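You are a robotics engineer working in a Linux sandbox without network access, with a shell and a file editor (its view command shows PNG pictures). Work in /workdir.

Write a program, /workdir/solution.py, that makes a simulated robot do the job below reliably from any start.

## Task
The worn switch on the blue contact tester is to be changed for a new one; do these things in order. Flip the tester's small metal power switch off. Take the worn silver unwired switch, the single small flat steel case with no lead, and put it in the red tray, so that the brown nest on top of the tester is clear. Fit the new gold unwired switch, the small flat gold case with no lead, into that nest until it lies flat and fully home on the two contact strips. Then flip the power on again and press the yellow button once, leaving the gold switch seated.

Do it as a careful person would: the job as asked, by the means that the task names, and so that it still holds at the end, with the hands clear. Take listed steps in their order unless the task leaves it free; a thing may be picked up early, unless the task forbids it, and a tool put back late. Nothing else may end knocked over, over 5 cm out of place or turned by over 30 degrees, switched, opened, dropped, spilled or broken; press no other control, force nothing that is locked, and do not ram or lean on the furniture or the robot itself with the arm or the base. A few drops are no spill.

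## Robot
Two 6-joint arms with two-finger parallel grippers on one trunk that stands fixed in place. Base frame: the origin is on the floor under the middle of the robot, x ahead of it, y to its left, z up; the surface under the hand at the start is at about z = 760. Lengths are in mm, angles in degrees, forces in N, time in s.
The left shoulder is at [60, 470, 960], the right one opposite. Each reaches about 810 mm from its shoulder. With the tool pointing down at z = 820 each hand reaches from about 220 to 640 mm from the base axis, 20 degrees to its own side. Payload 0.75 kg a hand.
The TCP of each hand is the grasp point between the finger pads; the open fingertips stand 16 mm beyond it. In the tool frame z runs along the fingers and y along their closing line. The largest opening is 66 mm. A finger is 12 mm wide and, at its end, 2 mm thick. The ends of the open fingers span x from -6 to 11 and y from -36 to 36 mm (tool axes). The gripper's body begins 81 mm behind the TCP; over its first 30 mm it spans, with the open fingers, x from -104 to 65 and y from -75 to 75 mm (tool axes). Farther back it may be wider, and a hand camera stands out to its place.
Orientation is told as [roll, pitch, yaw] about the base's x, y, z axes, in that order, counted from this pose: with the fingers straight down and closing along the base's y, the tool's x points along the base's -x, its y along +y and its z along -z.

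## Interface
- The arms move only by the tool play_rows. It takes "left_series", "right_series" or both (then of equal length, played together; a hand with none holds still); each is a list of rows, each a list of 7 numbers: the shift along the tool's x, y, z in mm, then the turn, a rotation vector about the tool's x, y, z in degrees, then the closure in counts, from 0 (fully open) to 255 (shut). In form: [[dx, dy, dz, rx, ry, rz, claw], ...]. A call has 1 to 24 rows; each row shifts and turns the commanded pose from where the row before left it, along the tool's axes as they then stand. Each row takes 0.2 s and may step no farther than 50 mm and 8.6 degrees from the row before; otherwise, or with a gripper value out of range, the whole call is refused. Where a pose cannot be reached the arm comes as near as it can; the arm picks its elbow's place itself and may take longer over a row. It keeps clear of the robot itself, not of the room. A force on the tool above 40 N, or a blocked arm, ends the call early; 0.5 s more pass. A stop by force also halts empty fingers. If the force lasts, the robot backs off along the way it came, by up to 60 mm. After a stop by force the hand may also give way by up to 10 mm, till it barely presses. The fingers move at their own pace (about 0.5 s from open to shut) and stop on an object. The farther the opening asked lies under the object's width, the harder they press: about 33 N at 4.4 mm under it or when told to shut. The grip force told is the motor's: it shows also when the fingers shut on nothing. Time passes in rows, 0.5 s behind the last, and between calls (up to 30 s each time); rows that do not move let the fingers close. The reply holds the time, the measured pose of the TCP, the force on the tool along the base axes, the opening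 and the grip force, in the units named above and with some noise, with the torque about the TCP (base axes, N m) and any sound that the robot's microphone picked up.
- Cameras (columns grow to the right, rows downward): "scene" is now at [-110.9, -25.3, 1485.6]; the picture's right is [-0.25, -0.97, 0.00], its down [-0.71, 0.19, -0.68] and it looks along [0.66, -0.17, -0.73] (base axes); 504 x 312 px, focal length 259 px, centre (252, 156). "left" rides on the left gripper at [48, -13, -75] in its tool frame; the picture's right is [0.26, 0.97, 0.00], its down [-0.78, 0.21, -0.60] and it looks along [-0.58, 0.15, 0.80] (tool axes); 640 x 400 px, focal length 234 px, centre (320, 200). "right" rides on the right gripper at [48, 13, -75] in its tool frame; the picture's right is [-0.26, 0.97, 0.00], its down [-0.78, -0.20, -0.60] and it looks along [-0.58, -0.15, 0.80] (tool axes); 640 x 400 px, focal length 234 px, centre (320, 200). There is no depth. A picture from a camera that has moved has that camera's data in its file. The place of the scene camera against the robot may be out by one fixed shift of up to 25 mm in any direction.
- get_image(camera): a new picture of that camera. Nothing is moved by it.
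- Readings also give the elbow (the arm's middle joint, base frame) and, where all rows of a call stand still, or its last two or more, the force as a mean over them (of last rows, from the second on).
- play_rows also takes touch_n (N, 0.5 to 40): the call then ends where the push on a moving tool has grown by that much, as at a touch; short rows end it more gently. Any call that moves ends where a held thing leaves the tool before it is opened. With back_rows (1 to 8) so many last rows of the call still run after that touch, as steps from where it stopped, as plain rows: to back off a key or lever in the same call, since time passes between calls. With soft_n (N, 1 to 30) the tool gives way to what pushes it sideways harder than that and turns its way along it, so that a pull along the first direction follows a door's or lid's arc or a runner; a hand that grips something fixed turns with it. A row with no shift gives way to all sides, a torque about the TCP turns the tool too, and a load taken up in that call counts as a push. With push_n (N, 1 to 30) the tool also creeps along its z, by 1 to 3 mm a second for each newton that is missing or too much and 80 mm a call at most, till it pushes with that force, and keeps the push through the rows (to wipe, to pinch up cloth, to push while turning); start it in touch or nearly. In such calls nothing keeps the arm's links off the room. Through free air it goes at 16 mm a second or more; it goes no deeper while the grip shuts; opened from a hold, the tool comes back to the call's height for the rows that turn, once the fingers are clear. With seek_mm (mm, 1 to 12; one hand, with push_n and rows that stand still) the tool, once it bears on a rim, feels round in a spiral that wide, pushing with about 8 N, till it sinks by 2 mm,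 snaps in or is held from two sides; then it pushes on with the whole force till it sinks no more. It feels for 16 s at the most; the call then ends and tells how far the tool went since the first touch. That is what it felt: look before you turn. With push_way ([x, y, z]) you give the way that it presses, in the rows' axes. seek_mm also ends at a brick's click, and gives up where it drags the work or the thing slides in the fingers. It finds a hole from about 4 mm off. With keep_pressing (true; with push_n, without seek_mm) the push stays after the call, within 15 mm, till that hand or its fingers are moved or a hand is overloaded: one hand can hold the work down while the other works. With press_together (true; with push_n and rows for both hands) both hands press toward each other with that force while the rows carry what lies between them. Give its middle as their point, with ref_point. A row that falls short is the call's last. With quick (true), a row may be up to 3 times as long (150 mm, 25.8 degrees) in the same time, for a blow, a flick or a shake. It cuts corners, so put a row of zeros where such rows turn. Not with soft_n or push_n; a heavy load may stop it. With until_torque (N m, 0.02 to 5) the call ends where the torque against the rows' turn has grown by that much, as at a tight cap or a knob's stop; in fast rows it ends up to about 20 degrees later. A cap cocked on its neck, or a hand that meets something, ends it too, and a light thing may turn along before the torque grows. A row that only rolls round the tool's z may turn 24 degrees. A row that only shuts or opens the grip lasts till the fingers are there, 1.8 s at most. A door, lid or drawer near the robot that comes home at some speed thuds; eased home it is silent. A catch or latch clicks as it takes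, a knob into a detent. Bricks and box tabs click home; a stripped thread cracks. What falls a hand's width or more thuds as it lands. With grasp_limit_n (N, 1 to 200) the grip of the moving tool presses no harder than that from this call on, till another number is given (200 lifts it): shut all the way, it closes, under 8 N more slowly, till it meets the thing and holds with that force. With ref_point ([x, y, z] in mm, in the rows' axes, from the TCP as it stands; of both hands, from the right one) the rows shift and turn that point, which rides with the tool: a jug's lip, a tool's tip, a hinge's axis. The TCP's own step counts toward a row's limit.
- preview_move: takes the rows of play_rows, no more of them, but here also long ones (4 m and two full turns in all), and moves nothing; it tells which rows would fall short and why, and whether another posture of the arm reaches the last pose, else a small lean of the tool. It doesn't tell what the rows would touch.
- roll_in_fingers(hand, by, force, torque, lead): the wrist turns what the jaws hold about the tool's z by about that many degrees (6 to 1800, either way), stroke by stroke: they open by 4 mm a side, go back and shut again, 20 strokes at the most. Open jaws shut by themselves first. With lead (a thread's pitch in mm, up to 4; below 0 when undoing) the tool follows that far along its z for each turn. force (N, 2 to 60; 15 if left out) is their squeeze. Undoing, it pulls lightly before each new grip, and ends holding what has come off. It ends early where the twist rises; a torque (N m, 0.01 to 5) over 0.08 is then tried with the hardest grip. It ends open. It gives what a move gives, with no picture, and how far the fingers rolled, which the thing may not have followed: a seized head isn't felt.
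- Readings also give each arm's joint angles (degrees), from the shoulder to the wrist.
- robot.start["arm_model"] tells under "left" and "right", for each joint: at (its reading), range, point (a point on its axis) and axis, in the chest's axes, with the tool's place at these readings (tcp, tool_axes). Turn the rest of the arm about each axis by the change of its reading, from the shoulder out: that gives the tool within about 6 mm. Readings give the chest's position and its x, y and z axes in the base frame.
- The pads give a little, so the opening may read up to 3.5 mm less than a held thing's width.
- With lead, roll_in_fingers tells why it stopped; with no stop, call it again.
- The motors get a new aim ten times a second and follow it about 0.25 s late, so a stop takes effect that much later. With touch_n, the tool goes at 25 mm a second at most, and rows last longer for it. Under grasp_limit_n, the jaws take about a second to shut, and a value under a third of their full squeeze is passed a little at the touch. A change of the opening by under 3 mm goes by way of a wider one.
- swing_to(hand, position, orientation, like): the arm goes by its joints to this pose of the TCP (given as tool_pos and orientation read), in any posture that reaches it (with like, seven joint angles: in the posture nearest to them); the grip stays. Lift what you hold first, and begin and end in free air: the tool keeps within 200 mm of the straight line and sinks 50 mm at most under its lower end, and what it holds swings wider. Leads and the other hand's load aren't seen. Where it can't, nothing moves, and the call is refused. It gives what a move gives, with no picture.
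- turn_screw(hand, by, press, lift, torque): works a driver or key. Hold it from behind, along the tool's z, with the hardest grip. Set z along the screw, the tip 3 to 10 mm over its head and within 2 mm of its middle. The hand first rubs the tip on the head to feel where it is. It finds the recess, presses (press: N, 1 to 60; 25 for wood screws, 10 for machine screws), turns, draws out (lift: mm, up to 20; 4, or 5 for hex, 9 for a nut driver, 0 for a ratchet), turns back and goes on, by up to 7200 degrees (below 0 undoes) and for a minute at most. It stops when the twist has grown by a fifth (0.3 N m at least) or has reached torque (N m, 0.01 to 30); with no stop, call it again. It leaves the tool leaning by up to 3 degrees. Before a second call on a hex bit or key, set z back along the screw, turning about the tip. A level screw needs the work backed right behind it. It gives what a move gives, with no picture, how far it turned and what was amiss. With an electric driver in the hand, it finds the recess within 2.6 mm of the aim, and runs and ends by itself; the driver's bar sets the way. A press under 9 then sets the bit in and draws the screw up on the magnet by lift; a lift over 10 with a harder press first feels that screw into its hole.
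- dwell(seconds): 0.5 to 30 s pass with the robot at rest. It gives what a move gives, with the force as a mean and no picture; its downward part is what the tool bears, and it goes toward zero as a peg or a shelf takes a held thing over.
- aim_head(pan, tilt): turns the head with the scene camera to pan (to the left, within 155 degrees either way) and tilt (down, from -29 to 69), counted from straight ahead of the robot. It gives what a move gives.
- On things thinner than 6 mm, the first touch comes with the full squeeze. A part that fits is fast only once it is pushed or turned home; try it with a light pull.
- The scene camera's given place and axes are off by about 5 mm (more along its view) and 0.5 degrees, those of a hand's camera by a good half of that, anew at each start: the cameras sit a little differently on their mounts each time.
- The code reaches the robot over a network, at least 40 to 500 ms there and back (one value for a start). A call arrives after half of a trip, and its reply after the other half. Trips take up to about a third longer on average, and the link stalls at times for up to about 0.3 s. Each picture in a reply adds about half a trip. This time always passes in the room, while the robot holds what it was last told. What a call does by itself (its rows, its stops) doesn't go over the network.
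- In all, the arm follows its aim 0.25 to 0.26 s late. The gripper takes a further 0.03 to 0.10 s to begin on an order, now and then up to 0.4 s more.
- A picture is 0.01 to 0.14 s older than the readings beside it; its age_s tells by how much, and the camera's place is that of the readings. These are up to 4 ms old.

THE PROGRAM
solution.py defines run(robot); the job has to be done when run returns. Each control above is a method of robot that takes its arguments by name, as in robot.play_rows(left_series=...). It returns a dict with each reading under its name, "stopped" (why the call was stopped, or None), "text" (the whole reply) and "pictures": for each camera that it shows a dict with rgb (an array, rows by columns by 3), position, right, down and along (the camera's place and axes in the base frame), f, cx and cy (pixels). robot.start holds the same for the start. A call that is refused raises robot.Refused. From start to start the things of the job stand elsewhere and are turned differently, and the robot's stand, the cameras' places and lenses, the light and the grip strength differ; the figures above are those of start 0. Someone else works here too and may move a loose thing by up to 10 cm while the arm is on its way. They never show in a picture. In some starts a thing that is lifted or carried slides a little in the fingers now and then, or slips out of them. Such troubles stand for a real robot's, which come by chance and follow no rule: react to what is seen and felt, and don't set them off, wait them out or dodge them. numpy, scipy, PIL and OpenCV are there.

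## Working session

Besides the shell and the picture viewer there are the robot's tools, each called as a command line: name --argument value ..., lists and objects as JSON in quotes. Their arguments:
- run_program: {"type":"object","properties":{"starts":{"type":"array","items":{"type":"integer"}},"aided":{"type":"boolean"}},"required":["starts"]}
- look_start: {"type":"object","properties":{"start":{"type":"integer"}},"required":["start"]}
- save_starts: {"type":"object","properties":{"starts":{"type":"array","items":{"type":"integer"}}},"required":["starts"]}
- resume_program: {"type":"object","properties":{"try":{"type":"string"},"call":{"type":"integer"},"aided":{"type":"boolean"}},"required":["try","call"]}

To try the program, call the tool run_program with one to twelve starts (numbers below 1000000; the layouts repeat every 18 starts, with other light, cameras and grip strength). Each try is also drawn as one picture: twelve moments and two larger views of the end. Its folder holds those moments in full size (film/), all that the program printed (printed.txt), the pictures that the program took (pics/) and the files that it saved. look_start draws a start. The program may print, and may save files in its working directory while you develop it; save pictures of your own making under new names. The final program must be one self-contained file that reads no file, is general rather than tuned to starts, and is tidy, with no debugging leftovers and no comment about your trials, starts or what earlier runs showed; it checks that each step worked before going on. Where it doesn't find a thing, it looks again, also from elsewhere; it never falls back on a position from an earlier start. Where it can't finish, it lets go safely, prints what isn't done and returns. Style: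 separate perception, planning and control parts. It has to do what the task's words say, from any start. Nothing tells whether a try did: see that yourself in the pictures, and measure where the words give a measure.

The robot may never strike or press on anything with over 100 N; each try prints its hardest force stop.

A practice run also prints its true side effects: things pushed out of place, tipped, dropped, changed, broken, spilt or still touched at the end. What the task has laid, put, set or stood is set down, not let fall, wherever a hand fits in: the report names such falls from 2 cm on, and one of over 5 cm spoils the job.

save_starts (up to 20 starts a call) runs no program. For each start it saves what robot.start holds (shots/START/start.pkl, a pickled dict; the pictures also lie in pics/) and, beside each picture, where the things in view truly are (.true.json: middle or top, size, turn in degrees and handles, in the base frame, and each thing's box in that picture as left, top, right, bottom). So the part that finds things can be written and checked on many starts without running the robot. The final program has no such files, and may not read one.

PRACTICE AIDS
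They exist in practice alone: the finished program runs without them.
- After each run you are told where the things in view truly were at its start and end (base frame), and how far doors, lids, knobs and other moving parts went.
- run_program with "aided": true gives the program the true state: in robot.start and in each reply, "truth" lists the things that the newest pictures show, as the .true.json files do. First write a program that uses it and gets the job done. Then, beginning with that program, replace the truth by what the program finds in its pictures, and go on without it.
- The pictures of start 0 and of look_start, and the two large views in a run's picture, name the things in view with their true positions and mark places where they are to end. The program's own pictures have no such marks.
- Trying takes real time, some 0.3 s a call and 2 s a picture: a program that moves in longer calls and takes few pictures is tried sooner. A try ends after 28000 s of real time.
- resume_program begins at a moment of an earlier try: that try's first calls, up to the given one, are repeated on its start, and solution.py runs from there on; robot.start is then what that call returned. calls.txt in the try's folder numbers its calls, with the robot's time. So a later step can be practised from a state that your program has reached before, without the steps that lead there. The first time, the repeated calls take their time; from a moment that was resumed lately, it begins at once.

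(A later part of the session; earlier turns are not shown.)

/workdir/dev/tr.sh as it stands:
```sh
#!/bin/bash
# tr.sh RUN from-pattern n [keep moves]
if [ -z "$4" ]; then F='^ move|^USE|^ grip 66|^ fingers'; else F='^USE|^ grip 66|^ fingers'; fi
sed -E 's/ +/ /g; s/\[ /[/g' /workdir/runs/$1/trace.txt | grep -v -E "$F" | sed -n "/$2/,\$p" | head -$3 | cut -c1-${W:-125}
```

```bash
cd /workdir; cat src/b_perception.py
```

```text
# ======================================================================================
# Perception
# ======================================================================================

Outline = namedtuple("Outline", "points tangents tints parts sides")
Fit = namedtuple("Fit", "pose outline seen matched")
Sighting = namedtuple("Sighting", "pose quality metal alone")

# Takes log(R, G, B) to brightness and two colour differences of like weight.
OPPONENT = np.array([[0.33, 0.33, 0.33], [1.3, -1.3, 0.0], [0.5, 0.5, -1.0]], np.float32).T


def camera_pose(picture):
    axes = np.column_stack([picture["right"], picture["down"], picture["along"]])
    return Pose(picture["position"], Rotation.from_matrix(axes).as_matrix())


class View:
    """A picture, the camera's pose as best known, and which pixels the fingers leave clear."""

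    def __init__(self, picture, pose):
        self.rgb = np.asarray(picture["rgb"], np.float32)
        self.log = np.log(self.rgb + 12)
        fine, coarse = (cv2.GaussianBlur(self.log, (0, 0), sigma) for sigma in (0.7, 2.5))
        self.detail = (fine - coarse) @ OPPONENT
        self.pose = pose
        self.focal = picture["f"]
        self.centre = np.array([picture["cx"], picture["cy"]]) - 0.5
        self.clear = np.zeros(self.rgb.shape[:2], np.uint8)
        self.clear[3:-3, 3:-3] = 1

    def hide(self, solids):
        for corners in solids:
            hull = cv2.convexHull(np.rint(self.project(corners)).astype(np.int32))
            cv2.fillConvexPoly(self.clear, hull, 0)
            cv2.polylines(self.clear, [hull], True, 0, 5)

    def project(self, points):
        local = self.pose.local(points)
        return local[..., :2] * self.focal / np.maximum(local[..., 2:], 5.0) + self.centre

    def sight_line(self, point):
        """The step along the line of sight through a point that rises by 1 mm."""
        return (self.pose.p - point) / (self.pose.p - point)[2]

    def pixels_per_mm(self, point):
        return self.focal / max(self.pose.local(point)[2], 30.0)

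    def pick(self, image, pixels):
        """Nearest-pixel values; places outside the picture read its border."""
        cols = np.clip(pixels[..., 0] + 0.5, 0, image.shape[1] - 1).astype(np.intp)
        rows = np.clip(pixels[..., 1] + 0.5, 0, image.shape[0] - 1).astype(np.intp)
        return image[rows, cols]

    def sees(self, pixels):
        return self.pick(self.clear, pixels) > 0

    def sample(self, image, pixels):
        """Interpolated values at a two-dimensional array of pixels."""
        return cv2.remap(image, pixels.astype(np.float32), None, cv2.INTER_LINEAR,
                         borderMode=cv2.BORDER_REPLICATE)

    def values(self, image, points):
        """The image's values at those of the points that are in sight."""
        pixels = self.project(points)
        return self.pick(image, pixels[self.sees(pixels)])


def trace_outline(view, pose, parts, spacing):
    """Points along the parts' silhouettes, in the model's frame, about spacing pixels apart."""
    pieces = []
    for number, part in enumerate(parts):
        pixels = view.project(pose.place(part.corners))
        hull = cv2.convexHull(pixels.astype(np.float32), returnPoints=False)[:, 0]
        for a, b in zip(hull, np.roll(hull, -1)):
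            count = int(np.clip(length(pixels[b] - pixels[a]) / spacing, 1, 60))
            edge = part.corners[b] - part.corners[a]
            steps = (np.arange(count)[:, None] + 0.5) / count
            pieces.append((part.corners[a] + steps * edge, np.tile(edge / length(edge), (count, 1)),
                           np.tile(part.tint, (count, 1)), np.full(count, number),
                           np.full(count, len(pieces))))
    return Outline(*(np.concatenate(column) for column in zip(*pieces)))


def project_outline(view, pose, outline):
    """The outline's points in the base frame, their pixels and outward normals there."""
    points = pose.place(outline.points)
    pixels = view.project(points)
    along = view.project(points + outline.tangents @ pose.R.T) - pixels
    normals = along[:, ::-1] * [1, -1] / (length(along)[:, None] + 1e-9)
    return points, pixels, normals


def contrast(difference, tints):
    """Strength of an inside-minus-outside difference of log colours, by each point's tint."""
    if tints.any():
        return (difference * tints).sum(-1)
    return length(difference @ OPPONENT)


def probe(view, pose, outline, offsets, slack, full=0.2):
    """Edge evidence from 0 to 1 for each offset of the model (rows) and outline point (columns).

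    slack is how far (mm) an edge may lie from the outline; hidden points give NaN.
    """
    gap = max(1.2, slack * view.pixels_per_mm(pose.p))
    image = cv2.GaussianBlur(view.log, (0, 0), 0.4 * gap)
    points, _, normals = project_outline(view, pose, outline)
    evidence = []
    for chunk in np.array_split(offsets, 1 + len(offsets) * len(points) // 200000):
        pixels = view.project(points + chunk[:, None])
        inner, outer = pixels - gap * normals, pixels + gap * normals
        strength = contrast(view.pick(image, inner) - view.pick(image, outer), outline.tints)
        evidence.append(np.where(view.sees(inner) & view.sees(outer),
                                 np.clip(strength / full, -0.5, 1), np.nan))
    return np.concatenate(evidence)


def find_edges(view, pixels, normals, tints, reach):
    """Sub-pixel distance along each normal to the best edge within reach, or NaN."""
    steps = np.arange(-reach - 3, reach + 3.1, 0.5)
    probes = pixels[:, None] + steps[:, None] * normals[:, None]
    slope = gaussian_filter1d(view.sample(view.log, probes), 1.8, axis=1, order=1)
    strength = contrast(-slope, tints[:, None]) * view.sees(probes)
    peaks = (strength == maximum_filter(strength, (1, 3))) & (abs(steps) <= reach)
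    best = np.clip((peaks * strength / (1 + (steps / reach) ** 2)).argmax(1), 6, len(steps) - 7)
    rows = np.arange(len(pixels))

    # The edge's middle is taken on the plain colours, as logarithms pull it to the dark side.
    colours = view.sample(view.rgb, probes)
    jump = colours[rows, best + 3] - colours[rows, best - 3]
    rise = gaussian_filter1d((colours * jump[:, None]).sum(-1), 1.0, axis=1, order=1)
    window = best[:, None] + np.arange(-3, 4)
    weights = np.maximum(rise[rows[:, None], window], 0) ** 2 + 1e-9
    distance = (weights * steps[window]).sum(1) / weights.sum(1)
    found = peaks[rows, best] & (strength[rows, best] > 0.008)
    return np.where(found, distance, np.nan)


def fit_pose(view, parts, pose, freedom, reaches, spacing=4):
    """Move a model from pose until its outline lies on the picture's edges.

    freedom is how far it may plausibly shift along (mm) and turn about (degrees) the base's
    x, y and z; reaches are the shrinking widths (pixels) of the search for edges.
    """
    start, change = pose, np.zeros(6)
    stiffness = np.diag(1 / np.maximum(freedom, 1e-3) ** 2)
    for reach in reaches:
        outline = trace_outline(view, pose, parts, spacing)
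        _, pixels, normals = project_outline(view, pose, outline)
        distance = find_edges(view, pixels, normals, outline.tints, reach)
        found = np.isfinite(distance)
        edges = pixels + np.nan_to_num(distance)[:, None] * normals
        for scale in reach * np.array([0.6, 0.4, 0.25, 0.2, 0.2]):
            points = pose.place(outline.points)
            here = view.project(points)
            miss = ((edges - here) * normals).sum(1)
            gain = np.column_stack([((view.project(points + 0.1 * axis) - here) * normals).sum(1)
                                    for axis in np.eye(3)]) / 0.1
            jacobian = np.hstack([gain, np.radians(np.cross(points - pose.p, gain))])
            weighted = jacobian.T * (found / (1 + (miss / scale) ** 2) ** 2)
            change += np.linalg.solve(weighted @ jacobian + stiffness,
                                      weighted @ miss - stiffness @ change)
            pose = Pose(start.p + change[:3], turn(change[3:]) @ start.R)
    return Fit(pose, outline, view.sees(pixels), found & (abs(miss) < 0.5 * reach))


def distinct_best(scores, places, count, apart):
    """Indices of up to count top scores whose places lie apart from one another."""
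    scores, chosen = np.array(scores, float), []
    while len(chosen) < count and np.isfinite(scores).any():
        chosen.append(int(np.nanargmax(scores)))
        scores[length(places - places[chosen[-1]]) < apart] = np.nan
    return chosen


def plan_view(view, height, pitch):
    """The bench as seen from above at this height: places, log colours and what is in sight."""
    xs, ys = np.arange(150, 800, pitch), np.arange(-550, 550, pitch)
    places = np.stack(np.meshgrid(xs, ys, [height], indexing="ij"), -1)[:, :, 0]
    pixels = view.project(places)
    return places, view.sample(view.log, pixels), view.sees(pixels)


def find_spots(view, height, tint, size, count):
    """Places at this height where a patch of about this size stands out in this tint."""
    places, colours, seen = plan_view(view, height, size / 8)
    value = colours @ np.float32(tint)
    relief = cv2.GaussianBlur(value, (0, 0), 2.0) - cv2.GaussianBlur(value, (0, 0), 7.0)
    peaks = (relief == maximum_filter(relief, 7)) & seen & (relief > 0.02)
    return places[peaks][np.argsort(-relief[peaks])[:count]]


# ---- the fingers ---------------------------------------------------------------------

def fit_fingers(view, tool, opening):
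    """Where the open fingers are in a view whose camera was placed by the nominal mount.

    Returns their pose and the share of their outline that lies on edges.
    """
    parts = [Part(corners, PLAIN) for corners in both_fingers(FINGER_END, opening)]
    outline = trace_outline(view, tool, parts, 4)
    outline = Outline(*(column[outline.points[:, 2] > -9.4] for column in outline))
    offsets = lattice((10, 10, 10), 1.0) @ tool.R.T
    evidence = probe(view, tool, outline, offsets, 0.7, full=0.4)
    scores = np.nanmean(evidence, 1) - 0.0005 * length(offsets) ** 2
    best = None
    for index in distinct_best(scores, offsets, 6, 3.0):
        fit = fit_pose(view, parts, tool.shifted(offsets[index]), [3, 3, 3, 0.4, 0.4, 0.4],
                       (6, 4, 3, 2, 2), spacing=3)
        real = fit.outline.points[:, 2] > -9.4
        shares = [fit.matched[real & (fit.outline.sides == side)].mean()
                  for side in np.unique(fit.outline.sides[real])]
        if best is None or np.mean(shares) > best[1]:
            best = fit.pose, np.mean(shares)
    return best


# ---- the tester ----------------------------------------------------------------------

def part_scores(evidence, outline):
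    """Mean evidence of each part, with hidden points counting as none."""
    return np.stack([np.nan_to_num(evidence[:, outline.parts == part]).mean(1)
                     for part in np.unique(outline.parts)], 1)


def search_tester(view):
    """Rough poses of the tester in a view, from its button or its nest; likeliest first."""
    offsets = lattice((6, 6, 0), 3.0)
    level = BENCH_Z + RIM_HEIGHT - 4
    seeds = [(spot, BUTTON_TOP * [1, 1, 0]) for spot in find_spots(view, level, WARM, 24, 8)]
    seeds += [(spot, np.zeros(3)) for spot in find_spots(view, level, RED, 50, 5)]
    scores, poses = [], []
    for spot, feature in seeds:
        for yaw in range(-90, 91, 6):
            pose = Pose.level(spot + 4 * UP - turn(UP * yaw) @ feature, yaw)
            outline = trace_outline(view, pose, TESTER_PARTS, 3)
            panel, _, nest, knob = part_scores(probe(view, pose, outline, offsets, 4.0), outline).T
            score = np.minimum(nest, knob) + np.minimum(2 * panel, nest)
            scores.append(score.max())
            poses.append(pose.shifted(offsets[score.argmax()]))
    best = distinct_best(scores, np.array([pose.p for pose in poses]), 3, 60.0)
    return [fit_pose(view, TESTER_PARTS, poses[index], [8, 8, 0, 0, 0, 5], (3, 2, 2), 2).pose
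            for index in best if scores[index] > 0.6]


def track_tester(view, expected, doubt):
    """The tester's exact pose in a hand's view, within doubt (mm) of expected, or None."""
    def refine(pose, reaches):
        return fit_pose(view, TESTER_PARTS, pose, [doubt / 2] * 3 + [doubt / 8] * 3, reaches)

    step = max(2.5, doubt / 9)
    outline = trace_outline(view, expected, TESTER_PARTS, 9)
    offsets = lattice((doubt, doubt, doubt * 0.6), step)
    scores = part_scores(probe(view, expected, outline, offsets, step), outline).sum(1)
    fits = [refine(expected.shifted(offsets[index]), (10, 7, 4, 2.5, 2))
            for index in distinct_best(scores, offsets, 3, 2.5 * step)]
    fits.append(refine(expected, (7, 4, 2.5, 2)))
    best = refine(max(fits, key=lambda fit: fit.matched.sum()).pose, (5, 3, 2, 2))
    sides = np.bincount(best.outline.sides, best.matched)
    parts = np.bincount(best.outline.parts, best.matched)
    sound = (best.matched.sum() >= max(40, 0.6 * best.seen.sum())
             and (sides >= 3).sum() >= 4 and (parts >= 6).sum() >= 2)
    return best.pose if sound else None


def read_display(view, tester):
    """The display's inkiness from 0 to 1 on a grid, NaN where hidden; None if mostly hidden."""
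    pixels = view.project(tester.place(DISPLAY_MIDDLE + lattice((6, 42, 0), 1.0)))
    seen = view.sees(pixels)
    if seen.mean() < 0.6:
        return None
    brightness = view.sample(view.rgb, pixels[None])[0].mean(-1)
    return np.where(seen, 1 - brightness / np.percentile(brightness[seen], 90), np.nan)


def shows_text(ink):
    return np.nanpercentile(ink, 90) > 0.25


def same_text(ink, other):
    both = np.isfinite(ink + other)
    return np.corrcoef(ink[both], other[both])[0, 1] > 0.55


# ---- the tray and the clutter ----------------------------------------------------------

def turned_grids(centre, span, pitch, step):
    """Square grids of places round centre, turned step by step through half a circle."""
    grid = square_grid(span, pitch)
    return [(yaw, Pose.level(centre, yaw).place(grid)) for yaw in range(0, 180, step)]


def find_tray(view, centre, span):
    """The red tray's pose on the bench within span of centre, or None."""
    redness = view.log @ np.float32(RED)
    redness = np.clip((redness - np.median(redness) - 0.22) / 0.12, -1, 1) * view.clear
    best_share, best_pose = 0.25, None
    for yaw, places in turned_grids(np.r_[centre[:2], BENCH_Z], span + 60, 5.0, 6):
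        plan = view.sample(redness, view.project(places + TRAY_HEIGHT / 2 * UP))
        share = cv2.blur(plan, (27, 33), borderType=cv2.BORDER_CONSTANT)
        if share.max() > best_share:
            best_share, best_pose = share.max(), Pose.level(places[share == share.max()][0], yaw)
    if best_pose is None:
        return None
    reaches = np.maximum(view.pixels_per_mm(best_pose.p) * np.array([25, 18, 12, 8, 5, 3]), 2)
    fits = [fit_pose(view, TRAY_PARTS, Pose.level(best_pose.p, best_pose.yaw + quarter),
                     [20, 20, 4, 0, 0, 15], reaches) for quarter in (0, 90)]
    best = max(fits, key=lambda fit: fit.matched.sum())
    return best.pose if best.matched.sum() > 0.5 * best.seen.sum() else None


def find_clutter(view):
    """Places on the bench that lie in a broad patch of fine detail, such as a bunch of wires."""
    places, colours, seen = plan_view(view, BENCH_Z + 10, 4.0)
    brightness = colours.mean(-1)
    detail = cv2.blur(abs(brightness - cv2.blur(brightness, (3, 3))), (3, 3)) > 0.035
    broad = cv2.morphologyEx(np.uint8(detail & seen), cv2.MORPH_OPEN, np.ones((11, 11), np.uint8))
    return places[broad > 0]


# ---- the switch cases ------------------------------------------------------------------

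def case_like_places(view, centre, span):
    """Rough poses of smooth, sharply bounded, case-sized rectangles on the level of centre."""
    scores, poses = [], []
    for yaw, places in turned_grids(centre, span + 15, 1.5, 10):
        pixels = view.project(places + CASE_SIZE[2] * UP)
        plan = view.sample(view.detail, pixels)
        rough = np.sqrt(cv2.blur((plan ** 2).sum(-1), (7, 11)))
        contrasts = []
        for axis, window, half in ((0, (11, 1), 8), (1, (1, 15), 6)):
            strips = cv2.blur(plan, window)
            steps = length(np.roll(strips, 1, axis) - np.roll(strips, -1, axis))
            contrasts += [np.roll(steps, way * half, axis) for way in (-1, 1)]
        contrasts = np.array(contrasts) / (np.array(contrasts) + 0.04 + 3 * rough)
        score = contrasts.mean(0) + contrasts.min(0)
        score *= (cv2.blur(view.sees(pixels) * 1.0, (9, 13)) > 0.9) & (length(places - centre) <= span)
        peaks = (score == maximum_filter(score, 7)) & (score > 0.3)
        scores += list(score[peaks])
        poses += [Pose.level(place, yaw) for place in places[peaks]]
    return [poses[index] for index in distinct_best(scores, np.array([pose.p for pose in poses]), 6, 10.0)]


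def case_evidence(view, pose, offsets):
    """How well sharp edges bear out a case at each of these offsets from pose, from 0 to 2."""
    outline = trace_outline(view, pose, CASE_PARTS, 2.5 * view.pixels_per_mm(pose.p))
    points, _, normals = project_outline(view, pose, outline)
    pixels = view.project(points + offsets[:, None])
    steps = view.sample(view.detail, pixels + 1.5 * normals) - view.sample(view.detail, pixels - 1.5 * normals)
    face = pose.place(lattice((9, 6, 0), 3.0) + CASE_SIZE[2] * UP)
    rough = length(view.sample(view.detail, view.project(face + offsets[:, None]))).mean(1, keepdims=True)
    evidence = np.where(view.sees(pixels), length(steps) / (length(steps) + 0.1 + rough), 0.3)
    counts = np.bincount(outline.sides)
    sides = [evidence[:, outline.sides == side].mean(1) for side in np.flatnonzero(counts >= 4)]
    return evidence.mean(1) + np.min(sides, axis=0)



def fit_case(view, pose, freedom):
    """The case model drawn onto the edges near pose, and how well it lies on them (0 to 1)."""
    scale = view.pixels_per_mm(pose.p)
    reaches = np.maximum(scale * np.array([1.6, 1.2, 1.0]), 1.6)
    fit = fit_pose(view, CASE_PARTS, pose, freedom, reaches, spacing=max(1.5, 1.2 * scale))
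    return fit.pose, fit.matched.sum() / max(fit.seen.sum(), 0.6 * len(fit.seen))


def metal_of(view, case):
    """What a case's top face shows: "gold", "silver", "glare" if it is washed out, or None."""
    face = view.values(view.rgb, case.place(lattice((8, 6, 0), 2.0) + CASE_SIZE[2] * UP))
    if len(face) < 20:
        return None
    red, green, blue = np.median(face, axis=0) + 8
    warmth = np.log(red / blue)
    if np.log(red / green) > 0.24 or not -0.25 < warmth < 0.82:
        return None
    return "gold" if warmth > 0.27 else "glare" if red > 250 else "silver"


def lies_alone(view, case):
    """Whether a case has plain ground around it, unlike anything in a bunch of wires."""
    around = lattice((30, 30, 0), 2.0)
    detail = view.values(view.detail, case.place(around[length(around) > 19] + 4 * UP))
    return len(detail) > 0 and np.median(length(detail)) < 0.045


def match_case(view, guesses, offsets, costs=0.0):
    """The score and pose of the guess and offset that edges bear out best, less their costs."""
    scores = np.array([case_evidence(view, guess, offsets) for guess in guesses]) - costs
    guess, offset = np.unravel_index(scores.argmax(), scores.shape)
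    return scores.max(), guesses[guess].shifted(offsets[offset])


def sight_case(view, guess, doubt):
    """A sighting of the case near guess, whose height is known to within doubt (mm)."""
    offsets = np.vstack([lattice((5, 5, 0), 1.0) + rise * view.sight_line(guess.p)
                         for rise in lattice((0, 0, doubt), 5.0)[:, 2]])
    guesses = [Pose.level(guess.p, guess.yaw + turned) for turned in (-4, 4)]
    score, start = match_case(view, guesses, offsets, 0.005 * abs(offsets[:, 2]))
    pose, share = fit_case(view, start, [3, 3, 0.5 + doubt / 5, 2, 2, 8])
    score = max(score, case_evidence(view, pose, lattice((0.5, 0.5, 0), 0.5)).max())
    return Sighting(pose, score + share, metal_of(view, pose), lies_alone(view, pose))


def find_cases(view, centre, span, doubt):
    """Sightings of the cases that lie within span of centre, and within doubt of its level."""
    sightings = []
    for rough in case_like_places(view, centre, span):
        either_way = [sight_case(view, Pose.level(rough.p, rough.yaw + quarter), doubt)
                      for quarter in (0, 90)]
        sightings.append(max(either_way, key=lambda sighting: sighting.quality))
    return [sighting for sighting in sightings if sighting.quality > 1.45 and sighting.metal]


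def fit_held_case(view, tool, load):
    """The held case's pose in the tool's frame, allowing for a slide since it was last known."""
    close_up = copy(view)
    close_up.pose = tool.inverse() @ view.pose
    offsets, tilts = lattice((7, 0.5, 4), 0.5)[::2], np.arange(-24, 25, 6)
    middle = CASE_SIZE[2] / 2 * UP
    guesses = [Pose(load.place(middle), turn([0, tilt, 0]) @ load.R) @ Pose(-middle) for tilt in tilts]
    costs = abs(offsets) @ [0.01, 0, 0.03] + 0.008 * abs(tilts)[:, None]
    score, start = match_case(close_up, guesses, offsets, costs)
    return fit_case(close_up, start, [1, 0.5, 0.3, 0.5, 1, 1])[0] if score > 0.55 else load


def fit_nested_case(view, tester):
    """A sighting of the case that lies in or on the edge of the pocket, in the tester's frame.

    It is sought between the pocket's floor and its rim, so that it is not mistaken in either.
    """
    guesses = [tester @ Pose.level(-0.8 * UP, yaw) for yaw in range(78, 103, 4)]
    score, start = match_case(view, guesses, lattice((7, 7, 0), 0.5))
    pose, share = fit_case(view, start, [1, 1, 0, 0, 0, 3])
    return Sighting(tester.inverse() @ pose, score + share, metal_of(view, pose), True)


def room_in_pocket(case):
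    """The least gap between a case, given in the tester's frame, and the pocket's walls."""
    corners = case.place(block((-0.5, 0.5), (-0.5, 0.5), [0]) * CASE_SIZE)
    return (POCKET_HALF - abs(corners[:, :2])).min()
```

```bash
cd /workdir; cat src/c_planning.py; cat dev/z_debug.py
```

```text
# ======================================================================================
# Planning
# ======================================================================================

TRAVEL_Z = BENCH_Z + 115.0
GRASP_OPENING = 48.0
LEANS = (0, 8, 16, 24, 32)

# Where a case may be set down: spots for the middle of its underside, each with a cost, the
# yaws that it may have there, and by how much it may tilt as it touches down.
Site = namedtuple("Site", "spots yaws tilts")
Option = namedtuple("Option", "cost arm pose")


class Chain:
    """The kinematics of one arm, in the frame of its motors' readings."""

    USED = [0, 1, 3, 4, 5, 6]

    def __init__(self, start, side):
        model = start["arm_model"][side]
        chest = Pose(start["chest position"], np.array(start["chest axes"], float).T)
        axes = np.array(model["axis"], float)[self.USED] @ chest.R.T
        self.axes = axes / length(axes)[:, None]
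        self.points = chest.place(model["point"])[self.USED]
        self.home = np.array(model["at"], float)[self.USED]
        tool_axes = Rotation.from_matrix(np.array(model["tool_axes"], float).T).as_matrix()
        self.tool = chest @ Pose(model["tcp"], tool_axes)
        self.shoulder, elbow, wrist = self.points[[1, 2, 4]]
        self.wrist = self.tool.local(wrist)
        self.arm_length = length(elbow - self.shoulder) + length(wrist - elbow)

    def forward(self, joints):
        """The tool's pose and its Jacobian (mm and degrees per degree)."""
        carried, axes, points = Pose([0, 0, 0]), [], []
        for axis, point, R in zip(self.axes, self.points,
                                  turn(self.axes * (joints - self.home)[:, None])):
            axes.append(carried.R @ axis)
            points.append(carried.place(point))
            carried = carried @ Pose(point - R @ point, R)
        tool = carried @ self.tool
        return tool, np.hstack([np.radians(np.cross(axes, tool.p - points)), axes]).T

    def spare_reach(self, pose):
        return self.arm_length - length(pose.place(self.wrist) - self.shoulder)

    def within_reach(self, pose):
        """The pose, drawn in towards the shoulder if it would stretch the arm too far."""
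        outwards = pose.place(self.wrist) - self.shoulder
        return pose.shifted(outwards / length(outwards) * min(0, self.spare_reach(pose) - 6))

    def inverse(self, pose, guess):
        """The joints near guess that give this pose."""
        joints = np.array(guess, float)
        for _ in range(40):
            tool, jacobian = self.forward(joints)
            error = np.r_[pose.p - tool.p, turn_between(tool.R, pose.R)]
            if abs(error).max() < 0.02:
                break
            step = np.linalg.solve(jacobian.T @ jacobian + 1e-4 * np.eye(6), jacobian.T @ error)
            joints += step / max(1.0, abs(step).max() / 20)
        return wrap(joints)

    def posture(self, pose):
        """The joints for a pose with the elbow up and the forearm hardly rolled."""
        guess = self.home.copy()
        guess[0] += self.axes[0, 2] * wrap(self.outwards(pose) - self.outwards(self.tool))
        guess[5] += bearing(self.forward(guess)[0].R[:, 1]) - bearing(pose.R[:, 1])
        return self.inverse(self.within_reach(pose), guess)

    def outwards(self, pose):
        return bearing(pose.place(self.wrist) - self.shoulder)


class Workplace:
    """What stands on the bench, as far as it bears on where cases lie and hands fit."""

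    def __init__(self, tester, tray, clutter):
        self.tester, self.tray = tester, tray
        self.clutter = cKDTree(clutter[:, :2])

    def over_tester(self, points, margin=0.0):
        x, y, _ = self.tester.local(points).T
        return ((x > HOUSING_X[0] - margin) & (x < HOUSING_X[1] + margin)
                & (y > HOUSING_Y[0] - margin) & (y < HOUSING_Y[1] + margin))

    def over_nest(self, points, margin=0.0):
        return (abs(self.tester.local(points)[..., :2]) < NEST_HALF + margin).all(-1)

    def over_tray(self, points, margin=0.0):
        return (abs(self.tray.local(points)[..., :2]) < TRAY_HALF + margin).all(-1)

    def over_pocket(self, point):
        """Whether a case that has its middle here lies about in the pocket."""
        return abs(self.tester.local(point)[:2]).max() < 4.5

    def in_clutter(self, points, margin):
        return self.clutter.query(points[..., :2])[0] < margin

    def support(self, point):
        """Height of what a case would lie on at this point, leaving the pocket aside."""
        if self.over_tester(point):
            return self.tester.p[2] + (0 if self.over_nest(point) else PANEL_Z)
        return BENCH_Z + (TRAY_FLOOR if self.over_tray(point) else 0)

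    def relief(self, points, margin):
        """Height of the tallest obstacle within margin of each point."""
        local, rim = self.tester.local(points), self.tester.p[2]
        lever = length((local - LEVER_PIVOT)[:, :2]) < 9 + margin
        button = length((local - BUTTON_TOP)[:, :2]) < 12 + margin
        walls = self.over_tray(points, margin) & ~self.over_tray(points, -7 - margin)
        return np.select(
            [lever, button | self.over_nest(points, margin), self.over_tester(points, margin), walls],
            [rim + LEVER_PIVOT[2] + LEVER_LENGTH, rim, rim + PANEL_Z, BENCH_Z + TRAY_HEIGHT], BENCH_Z)

    def crowding(self, pose, opening):
        """A cost for how far a hand at this pose would reach into or near other things."""
        points = pose.place(hand_points(opening))
        depths = [np.clip(self.relief(points, margin) - points[:, 2], 0, 10).max()
                  for margin in (2, 8, 16)]
        wires = self.in_clutter(points, 10) & (points[:, 2] < BENCH_Z + 75)
        return np.dot(depths, [20, 4, 1]) + 150 * wires.mean()

    def nest_site(self):
        return Site([(self.tester.place(POCKET_Z * UP), 0)], self.tester.yaw + np.array([90, 270]), [0])

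    def tray_site(self):
        offsets = lattice((1, 1, 0), 1.0) * [30, 16, 0]
        spots = [(self.tray.place(offset + TRAY_FLOOR * UP), length(offset) / 4) for offset in offsets]
        return Site(spots, np.arange(0, 360, 30), [0, -12, 12])

    def handover_site(self, other_case):
        """Free spots of the bench between the two arms."""
        points = lattice((45, 105, 0), 15.0) + [345, 15, BENCH_Z]
        room = np.minimum(self.clutter.query(points[:, :2])[0], length(points - other_case))
        costs = np.maximum(0, 80 - room) + abs(points[:, 1]) / 10 + abs(points[:, 0] - 335) / 5
        for margin in (20, 40, 60, 80):
            costs += 25 * (self.over_tray(points, margin) | self.over_tester(points, margin))
        return Site([(points[index], 0) for index in np.argsort(costs)[:2]], [90, 270], [0])


@lru_cache
def hand_points(opening):
    """Points of the fingers and the gripper's body, in the tool's frame."""
    edges = [TIP + share * (FINGER_HULLS[0][2:] - TIP) for share in (0.15, 0.3, 0.5, 0.75, 1)]
    finger = np.vstack([FINGER_HULLS[0][:2] + [0, 2, 0], *edges, FINGER_HULLS[1]])
    return np.vstack([*both_fingers(finger, opening), GRIPPER_BODY])


def stance(point, heading, lean):
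    """The tool's pose with the fingertips' lowest edge on the level of point and centred there.

    The camera is behind the fingers as seen along heading, the closing line is level and across
    it, and the fingertips lean ahead by lean.
    """
    axes = turn(UP * heading) @ turn([0, -lean, 0]) @ FINGERS_DOWN
    return Pose(point + UP * TIP_HALF_WIDTH * abs(axes[2, 0]) - axes @ TIP, axes)


def heading_of(pose):
    return wrap(bearing(pose.R[:, 1]) - 90)


def raised(pose):
    """The pose drawn back along the fingers until they are clear of everything on the bench."""
    shortfall = max(0.0, TRAVEL_Z - pose.place(TIP)[2])
    return pose.shifted(pose.R[:, 2] * shortfall / pose.R[2, 2])


def trunk_gap(pose):
    """How much nearer to the robot's trunk a hand at this pose could come."""
    return pose.place([0, 0, -120])[0] - np.interp(abs(heading_of(pose)), (0, 40), (212, 234))


def strain(arm, pose):
    """A cost for a posture: a stretched arm is unsteady, and a leaning or turned hand sees less."""
    reading = arm.as_reading(pose)
    spare, gap = arm.chain.spare_reach(reading), trunk_gap(reading)
    roll = abs(wrap(heading_of(pose) - arm.chain.outwards(reading)))
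    if spare < 12 or gap < 0 or roll > 150:
        return np.inf
    return (max(0, 65 - spare, spare - 270) ** 2 / 40 + max(0, 20 - gap) + pose.tilt ** 2 / 50
            + heading_of(pose) ** 2 / 800 + roll / 15)


def cheapest(options):
    return min(options, key=lambda option: option.cost, default=Option(np.inf, None, None))


def cheapest_clear(options, workplace, opening):
    """The cheapest option once crowding is counted too."""
    best = Option(np.inf, None, None)
    for option in sorted(options, key=lambda option: option.cost):
        if option.cost >= best.cost:
            break
        cost = option.cost + workplace.crowding(option.pose, opening)
        best = cheapest([best, option._replace(cost=cost)])
    return best


def plan_setting_down(arm, workplace, site, twist, lean):
    """How to set down a case that was gripped with this lean and twist (heading less its yaw)."""
    options = []
    for (spot, cost), yaw, tilt in product(site.spots, site.yaws, site.tilts):
        if 0 <= lean + tilt <= LEANS[-1] + 1:
            pose = stance(spot, yaw + twist, lean + tilt)
            options.append(Option(cost + abs(tilt) / 2 + strain(arm, pose), arm, pose))
    return cheapest_clear(options, workplace, 32.0)


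def plan_delivery(arm, workplace, site):
    """The tool's pose that sets the case in this arm's hand down at a site, or None."""
    hand = arm.load.inverse()
    pose = plan_setting_down(arm, workplace, site, heading_of(hand), min(hand.tilt, LEANS[-1])).pose
    return pose and pose.shifted(pose.R @ (TIP - arm.load.p) - UP * TIP_HALF_WIDTH * abs(pose.R[2, 0]))


def plan_grasp(arms, workplace, case, site, shunned=()):
    """The arm and grasp that best take a case to a site; shunned grasps have failed before."""
    options = []
    for lean, arm, twist in product(LEANS, arms, (0, 90, 180, 270)):
        pose = stance(np.r_[case.p[:2], workplace.support(case.p)], case.yaw + twist, lean)
        cost = strain(arm, pose) + 12 * sum(length(turn_between(pose.R, axes)) < 30 for axes in shunned)
        if cost < cheapest(options).cost:
            cost += workplace.crowding(pose, GRASP_OPENING)
        if cost < cheapest(options).cost:
            cost += plan_setting_down(arm, workplace, site, twist, lean).cost
            options.append(Option(cost, arm, pose))
    return cheapest(options)


def plan_transfer(arms, workplace, case, goal, handover, shunned):
    """A grasp and a site: the goal itself, or the handover site if going direct is too awkward."""
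    direct = plan_grasp(arms, workplace, case, goal, shunned)
    if direct.cost > 60:
        stopover = plan_grasp(arms, workplace, case, handover, shunned)
        onward = plan_grasp(arms, workplace, Pose.level(handover.spots[0][0], 90), goal)
        if stopover.cost + onward.cost + 30 < direct.cost:
            return stopover, handover
    return direct, goal


def search_pattern(last_known, hints):
    """Points to look at for a lost thing: where it was, round there, then all over the bench."""
    around = [last_known + 90 * compass(angle) for angle in (180, 90, 270, 0)]
    everywhere = lattice((70, 280, 0), 70.0)[::2] + [340, 30, BENCH_Z]
    return [last_known, *hints, *around, *sorted(everywhere, key=lambda p: length(p - last_known))]


def plan_vantage(arms, target, height, swing=0.0, holding=False):
    """A pose this high over target from which the camera sees it between the open fingers, or
    beneath what they hold; swing turns the view for a look from elsewhere."""
    options = []
    for arm, lean, heading in product(arms, range(0, 51, 10), range(-60, 61, 15)):
        pose = stance(target, heading, lean)
        sight = pose.R @ (TIP + [30 if holding else 6, 0, 0] - arm.camera)
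        pose = pose.shifted(sight * max(height, TRAVEL_Z - target[2]) / sight[2])
        pose = pose.shifted([max(0, 15 - trunk_gap(arm.as_reading(pose))), 0, 0])
        options.append(Option(strain(arm, pose) + abs(heading - swing) / 2.5, arm, pose))
    return cheapest(options)


def plan_touch(arms, point, headings):
    """The easiest way to bring the fingertips to a point, with one of these headings."""
    poses = [stance(point, heading, lean) for heading in headings for lean in range(0, 41, 5)]
    return cheapest(Option(strain(arm, pose), arm, pose) for arm in arms for pose in poses)


# ---- dev only ----
import pickle as _pk, functools as _ft, builtins as _b
np.set_printoptions(suppress=True,linewidth=200,precision=1)
_LOG=[]; _T=[]; _S={}
def _d(*a): _T.append(' '.join(str(x) for x in a))
def print(*a): _d('PRINT',*a); _b.print(*a) if not str(a[0]).startswith('done') else None
def _P(p): return 'None' if p is None else f'{p.p} y{p.yaw:.1f} t{p.tilt:.1f}'
def _tip(a):
    W=_S['job'].workplace
    p=a.pose.place(TIP); return f"{a.side[0]} tip{p if W is None else W.tester.local(p)} h{heading_of(a.pose):.0f} l{a.pose.tilt:.0f} w{a.opening}"
def _wrap(owner,name,after=None,before=None):
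    f=owner[name] if isinstance(owner,dict) else getattr(owner,name)
    def g(*a,**k):
        if before: before(*a,**k)
        r=f(*a,**k)
        if after: after(r,*a,**k)
        return r
    owner.__setitem__(name,g) if isinstance(owner,dict) else setattr(owner,name,g)
def _look(v,a):
    _S['n']+=1
    _LOG.append(dict(view=v,n=_S['n'],side=a.side,arm=a,tool_cam=v.pose.inverse()@a.pose,opening=a.opening,truth=_S.get('truth')))
    _d(f' look#{len(_LOG)-1}',_tip(a))
def _take(r,a,reply):
    if reply.get('stopped') or any('out of reach' in k for k in reply): _d('  STOP',reply.get('stopped'),[k for k in reply if 'reach' in k],reply[a.side+'_force'])
    snd=[(k,reply[k]) for k in reply if 'sound' in k or 'heard' in k]
    if snd: _d('  SOUND',snd)
    _S['clock']=reply['clock']; _S['F']=reply[a.side+'_force']
def _loc(p):
    W=_S['job'].workplace; return _P(p if W is None or p is None else W.tester.inverse()@p)
def _true():
    T=_S.get('truth') or []; n=[t for t in T if t['name']=='tester nest']; c=[t for t in T if t['name']=='unwired switch']
    if not(n and c): return ''
    d=min(([*(np.array(t['centre'])-n[0]['top']-[0,0,6]),t['tilt']] for t in c),key=lambda d:np.abs(d[:2]).sum()); return f'TRUE{np.array(d)}'
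_G=globals()
_wrap(Arm,'look',_look); _wrap(Arm,'take_in',_take)
_wrap(Arm,'calibrate',lambda r,a,p:_d('  fingers',a.side,a.fingertips,'mount err',(a.reading.inverse()@camera_pose(p)).p-a.mount.p))
_wrap(Arm,'correct',None,lambda a,e:_d('  correct',e.place(a.pose.p)-a.pose.p,turn_between(np.eye(3),e.R)))
_wrap(Arm,'move',lambda r,a,*g,**k:_d(f'   move t{_S["clock"]}',_tip(a),'miss',a.pose.p-g[-1].p,k or '',_S['F'] if k else ''))
_wrap(Arm,'nudge',lambda r,a,g:_d(f'   move nudge t{_S["clock"]}',_tip(a),'miss',a.pose.p-g.p))
_wrap(Arm,'touch_down',lambda r,a,g,d:_d('  touch',r))
_wrap(Arm,'grip',lambda r,a,o:_d('  grip',round(o),_tip(a)))
_wrap(_G,'track_tester',lambda r,v,e,d:_d('  TRACK FAIL',d) if r is None else None)
_wrap(_G,'find_tray',lambda r,*a:_d('  tray',_loc(r)))
_wrap(_G,'find_cases',lambda r,v,c,s,d:r and _d('  cases',round(c[2]),*[f'| {_loc(x.pose)} q{x.quality:.2f} {x.metal} {"" if x.alone else "crowded"}' for x in sorted(r,key=lambda x:-x.quality)[:2]]))
_wrap(_G,'find_cases',None,lambda v,c,s,d:_LOG[-1].setdefault('calls',[]).append((c,s,d)))
_wrap(_G,'fit_held_case',lambda r,v,t,g:_d('  held',g.p,'->',r.p,turn_between(g.R,r.R),'KEPT' if r is g else '',_loc(t@r),_true()))
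_wrap(_G,'fit_nested_case',lambda r,v,t:_d('  seated',_P(r.pose),f'q {r.quality:.2f} room {room_in_pocket(r.pose):.1f} {r.metal}',_true()))
_wrap(_G,'read_display',lambda r,*a:_d('  ink',None if r is None else f'{np.nanpercentile(r,90):.2f} seen {np.isfinite(r).mean():.2f}'))
_wrap(_G,'same_text',lambda r,a,b:_d('  corr',np.corrcoef(a[np.isfinite(a+b)],b[np.isfinite(a+b)])[0,1]))
_wrap(_G,'plan_transfer',lambda r,*a:_d('PLAN',f'{r[0].cost:.0f}',r[0].arm and (r[0].arm.side,round(heading_of(r[0].pose)),round(r[0].pose.tilt)),'direct' if r[1] is a[3] else 'handover'))
for _n in('locate','lay_in_tray','lay_aside','flip_lever','press_button','pick','seat','let_go','gold_is_seated','unburden'):
    _wrap(Job,_n,None,lambda *a,_n=_n,**k:_d(_n.upper(),*[x for x in a if isinstance(x,str)]))
_wrap(Job,'__init__',None,lambda j,r:_S.update(job=j,n=0))
_run=run
class _Rob:
    def __init__(s,r): s._r=r
    def __getattr__(s,n): return getattr(s._r,n)
    def get_image(s,**k):
        r=s._r.get_image(**k); _S['truth']=[t for t in r.get('truth',[]) if t['name'] in('unwired switch','tester nest','parts tray')]; return r
def run(robot):
    _S['truth0']=robot.start.get('truth')
    try: _run(_Rob(robot))
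    finally:
        open('trace.txt','w').write('\n'.join(_T)+'\n')
        W=_S['job'].workplace
        out=[dict(rgb=e['view'].rgb.astype(np.uint8),pose=(e['view'].pose.p,e['view'].pose.R),f=e['view'].focal,c=e['view'].centre,tool_cam=(e['tool_cam'].p,e['tool_cam'].R),opening=e['opening'],side=e['side'],truth=e['truth'],calls=e.get('calls',[])) for e in _LOG]
        _pk.dump(out,open('log.pkl','wb')); _pk.dump(W and (W.tester.p,W.tester.R),open('tester.pkl','wb'))
```

```bash
cd /workdir; W=150 dev/tr.sh 017_start1 'LOCATE' 150
```

```text
LOCATE silver
 look#6 r tip[-97. -9.8 77.4] h15 l31 w66.0
 correct [0.7 3.1 0.1] [0.3 -0.1 0.3]
 cases 832 | [-54.6 120.1 0. ] y57.9 t1.6 q1.88 silver crowded | [1. -16.8 -0.1] y89.1 t0.1 q1.73 silver crowded
 cases 823 | [71. -43.1 -9.2] y89.9 t0.3 q1.52 silver crowded | [15.1 -16.7 -9.2] y86.0 t0.1 q1.45 silver crowded
PLAN 70 ('right', 85, 32) direct
PICK
 grip 48 r tip[-1.3 -13.7 37.1] h86 l33 w48.0
 look#7 r tip[0.4 -13.6 36.2] h86 l33 w48.0
 correct [-0.9 3.7 -10.5] [-0.9 0.3 -1.5]
 cases 832 | [0.8 6.1 -0.2] y88.2 t0.9 q1.98 silver crowded
 look#8 r tip[1.2 7.6 14.1] h85 l32 w48.0
 correct [-0.6 -23.3 -0.2] [0.3 -0.1 0.1]
PRINT silver switch: the case was not seen there; looking again
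UNBURDEN
LET_GO
 grip 58 r tip[0. -15.5 14.8] h85 l32 w58.0
LOCATE silver
 look#9 r tip[-92.9 -28.9 74.3] h15 l31 w66.0
 correct [1.5 19.1 10.4] [0.5 -0.2 1.3]
 cases 832 | [1. -16.8 0.1] y89.2 t0.6 q1.62 silver crowded
PLAN 82 ('right', 85, 32) direct
PICK
 grip 48 r tip[1.8 -14.6 35.3] h85 l33 w48.0
 look#10 r tip[3.8 -14.6 34.1] h86 l33 w48.0
 TRACK FAIL 12
 correct [-2.6 -18.8 -10.3] [-0.7 0.2 -1.3]
 cases 832 | [0.4 -16.6 -0.1] y89.0 t0.8 q1.98 silver crowded
 look#11 r tip[2.3 -16.6 13.4] h85 l32 w48.0
 correct [1.9 -0.1 0.1] [0.1 0.1 -0. ]
 cases 832 | [0.5 -16.5 -0.1] y89.7 t0.1 q1.90 silver crowded
 grip 0 r tip[1.7 -17.6 4.1] h86 l33 w17.9
LAY_IN_TRAY
 look#12 r tip[-203.5 -253. 43.8] h-30 l20 w17.9
 tray [-168.6 -281.9 -80.9] y87.3 t0.0
 look#13 r tip[-205.3 -264.8 44.2] h-30 l20 w17.9
 tray [-167. -282.4 -81.7] y87.2 t0.0
 touch True
LET_GO
 grip 30 r tip[-168.1 -283.2 -69.8] h-30 l20 w30.0
LOCATE silver
 look#14 r tip[-220.9 -267. 42.6] h0 l0 w66.0
 tray [-170.8 -275.1 -80.6] y87.7 t0.0
 cases 760 | [-169. -280.4 -77.9] y154.7 t0.5 q2.32 silver 
 correct [0. 0. 8.9] [0. 0. 0.]
PRINT done: put the silver switch in the red tray
LOCATE gold
 look#15 r tip[-240.5 -28.8 38. ] h0 l10 w66.0
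 cases 760 | [-162.8 -65.3 -72.2] y88.8 t0.5 q1.97 gold 
 correct [0. 0. 0.2] [0. 0. 0.]
PLAN 102 ('left', -5, 32) direct
 look#16 l tip[-89.6 -18. 110.8] h-30 l19 w66.0
 correct [-6.1 -4.1 2.6] [-1. 1.3 -2.3]
 look#17 l tip[-86. -46.8 70.1] h-15 l30 w66.0
 correct [-1.9 0.9 -1.9] [-0.2 -0.2 -0.2]
PICK
 grip 48 l tip[-161.8 -66.2 -43.4] h-5 l32 w48.0
 look#18 l tip[-162.1 -66.2 -43.5] h-5 l32 w48.0
 cases 760 | [-155.8 -36.1 -73.2] y88.2 t1.9 q1.88 gold 
 correct [0. 0. 1.2] [0. 0. 0.]
 look#19 l tip[-156.5 -34.8 -58.3] h-5 l32 w48.0
 cases 760 | [-157.9 -36.3 -71.9] y89.1 t0.8 q1.95 gold 
 correct [0. 0. -0.1] [0. 0. 0.]
 touch True
 correct [0. 0. -1.6] [0. 0. 0.]
 grip 0 l tip[-159.2 -35.6 -68.5] h-5 l32 w23.0
SEAT
 look#20 l tip[-2.3 -3.4 31.2] h-4 l31 w23.0
 correct [2. -6.7 0.7] [-0.1 -0.1 0.1]
 held [3.8 0. 19.6] -> [4.3 -0.1 19.7] [0. -0.1 -0.3] [1. -10.1 28.1] y90.0 t1.4 TRUE[-1. -10. 29. 1.]
 look#21 l tip[-1.3 -1.2 14.1] h-4 l32 w23.0
 correct [0.4 -0.4 0.1] [0.2 0. 0.3]
 held [4.3 -0.1 19.7] -> [6.6 0.6 18.9] [-0. 6.3 0.4] [-2.4 -0.9 9.8] y90.3 t6.3 TRUE[-2. -1. 11. 1.]
 touch True
 look#22 l tip[2.8 -3.1 2.9] h-4 l33 w23.0
 correct [-0.1 0. -0. ] [0.1 -0.1 0.1]
 held [6.6 0.6 18.9] -> [5.8 1. 18.5] [-0. -0.2 -0.1] [1.6 -2.1 -0.7] y89.9 t5.1 TRUE[2. -3. -1. 2.]
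 touch True
 look#23 l tip[1.2 0.9 1.5] h-3 l32 w23.0
 correct [0.3 -0.2 0.1] [0.1 -0. -0. ]
 held [5.6 1.1 19. ] -> [4.9 1.1 17.9] [-0. -0.3 0.1] [1. 1.9 -1.1] y90.3 t5.3 TRUE[1. 1. -2. 1.]
 touch True
 look#24 l tip[1.2 -1. 1.8] h-4 l32 w23.0
 correct [-0.1 0.1 -0.2] [-0. -0. -0.]
 held [4.9 1.1 17.8] -> [5.3 0.6 17.3] [-0. -0.5 0. ] [-0.1 -0.3 -0.8] y89.7 t4.7 TRUE[0. -1. -2. 1.]
LET_GO
 grip 33 l tip[1.8 -0.2 1.6] h-4 l33 w25.4
 grip 25 l tip[1.2 -0.7 1.8] h-4 l32 w23.8
LOCATE gold
 look#25 l tip[-69.2 2.5 71. ] h-15 l19 w65.9
 correct [0.7 3.4 1.9] [0.1 0.3 -0.1]
 cases 832 | [-3.9 1. -0. ] y92.1 t1.0 q2.00 gold crowded
 cases 823 | [6. 1.3 -9.2] y90.5 t0.9 q1.90 gold crowded
GOLD_IS_SEATED
 look#26 l tip[-43.7 1.1 49.2] h-15 l20 w65.9
 correct [-0.6 -1.4 -0.2] [-0. -0. 0.1]
 seated [-2.5 1. -0.8] y92.6 t0.0 q 1.90 room -0.1 gold TRUE[-2. 1. -2. 0.]
 look#27 l tip[-42.4 11.9 44.2] h-30 l20 w65.9
 correct [0.8 0.7 0.4] [-0. 0. 0.1]
 seated [-2.3 1.7 -0.8] y92.5 t0.0 q 1.96 room 0.2 gold TRUE[-2. 1. -2. 0.]
PLAN 104 ('left', -2, 32) direct
PICK
 grip 48 l tip[-0.4 0.6 31.8] h-2 l32 w47.8
 look#28 l tip[-1. 0.6 31.8] h-2 l32 w47.8
 correct [-0.9 -2.5 -2.3] [-0.3 -0.2 -0.3]
 cases 832 | [-3.5 0.4 -0.2] y91.4 t1.0 q1.78 gold crowded
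 cases 823 | [8. 1.9 -9.2] y92.6 t0.6 q1.65 gold crowded
 look#29 l tip[-0.2 1. 14.4] h-2 l32 w47.8
 correct [0.1 -0.2 0.2] [0.1 0. 0.1]
 cases 832 | [-4.5 0.1 -0. ] y89.7 t2.6 q1.96 gold crowded
 cases 823 | [10.4 4.3 -9.3] y91.0 t1.9 q1.62 gold crowded
 grip 0 l tip[-4.5 -0.2 5.8] h-4 l32 w23.0
SEAT
 look#30 l tip[-1.4 -0.2 29.6] h-4 l32 w23.0
 correct [-0. -0. 0.2] [-0. 0. 0.]
 held [6.1 0. 20.9] -> [5.2 0.4 21.1] [0. 5.3 -0.1] [-0.7 0.2 24.3] y90.1 t5.7 TRUE[2. 0. 22. 1.]
 look#31 l tip[-1.5 -0.1 13. ] h-4 l32 w23.0
 correct [-0.2 0.2 -0. ] [0.1 -0. 0.1]
 held [5.2 0.4 21.1] -> [4.7 0.9 21.5] [-0. -0.8 0.2] [-0.2 1. 7.4] y90.0 t4.4 TRUE[2. 1. 5. 1.]
 touch True
 look#32 l tip[-0.7 -2.4 5.9] h-4 l32 w23.0
 correct [-0. -0.1 -0.2] [0.1 -0. 0. ]
 held [4.7 0.9 21.5] -> [4.6 1.8 21.5] [0.1 -0.1 -0.1] [0.9 -0.7 0.2] y90.0 t3.9 TRUE[3. -2. -2. 0.]
 touch True
 look#33 l tip[-3.1 -3.9 7.1] h-4 l32 w23.0
 correct [-0.1 0.1 0.2] [-0. 0. -0.]
 held [3.7 2.1 23.5] -> [3.8 1.8 23.4] [-0. -0.9 0.4] [0.2 -2.2 0.5] y89.7 t3.2 TRUE[0. -3. 0. 1.]
 touch True
 look#34 l tip[-3.3 -3.5 5. ] h-4 l33 w23.0
 correct [-0.3 0.3 0. ] [0. 0. 0.]
 held [2.6 2.2 26. ] -> [1.3 1.8 26. ] [0. -0.1 -0. ] [3.2 -1.5 -2.4] y89.3 t2.7 TRUE[0. -3. -2. 1.]
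 touch True
 look#35 l tip[-3.1 -2.6 5.2] h-4 l33 w23.0
 correct [0.2 -0.2 -0.1] [0. 0. 0.]
 held [2.4 1.4 23.6] -> [2.6 0.8 24.1] [-0. 0. 0.] [1.8 -2. -1.5] y89.6 t2.8 TRUE[0. -2. -2. 1.]
LET_GO
 grip 33 l tip[-3.1 -2.8 5.1] h-4 l32 w33.0
LOCATE gold
 look#36 l tip[-74.8 -0.4 68.4] h-15 l19 w66.0
 correct [0.8 3.6 1.9] [0.1 0.2 -0.1]
 cases 832 | [-1.7 -2.6 0. ] y91.1 t1.1 q2.06 gold crowded
 cases 823 | [8.2 -3.3 -9.2] y96.9 t0.4 q1.66 gold crowded
GOLD_IS_SEATED
 look#37 l tip[-46.6 0.1 47.6] h-15 l19 w66.0
 correct [-0.4 -1.5 -0.2] [-0. -0. 0.]
 seated [-0.7 -2.6 -0.8] y90.9 t0.0 q 1.93 room 0.2 gold TRUE[0. -2. -2. 0.]
 look#38 l tip[-43.1 10.2 44.4] h-30 l20 w66.0
 correct [0.9 0.7 0.4] [-0. 0. 0.1]
 seated [0.1 -2.2 -0.8] y92.9 t0.0 q 1.86 room 0.3 gold TRUE[0. -2. -2. 0.]
PLAN 106 ('left', -3, 32) direct
```

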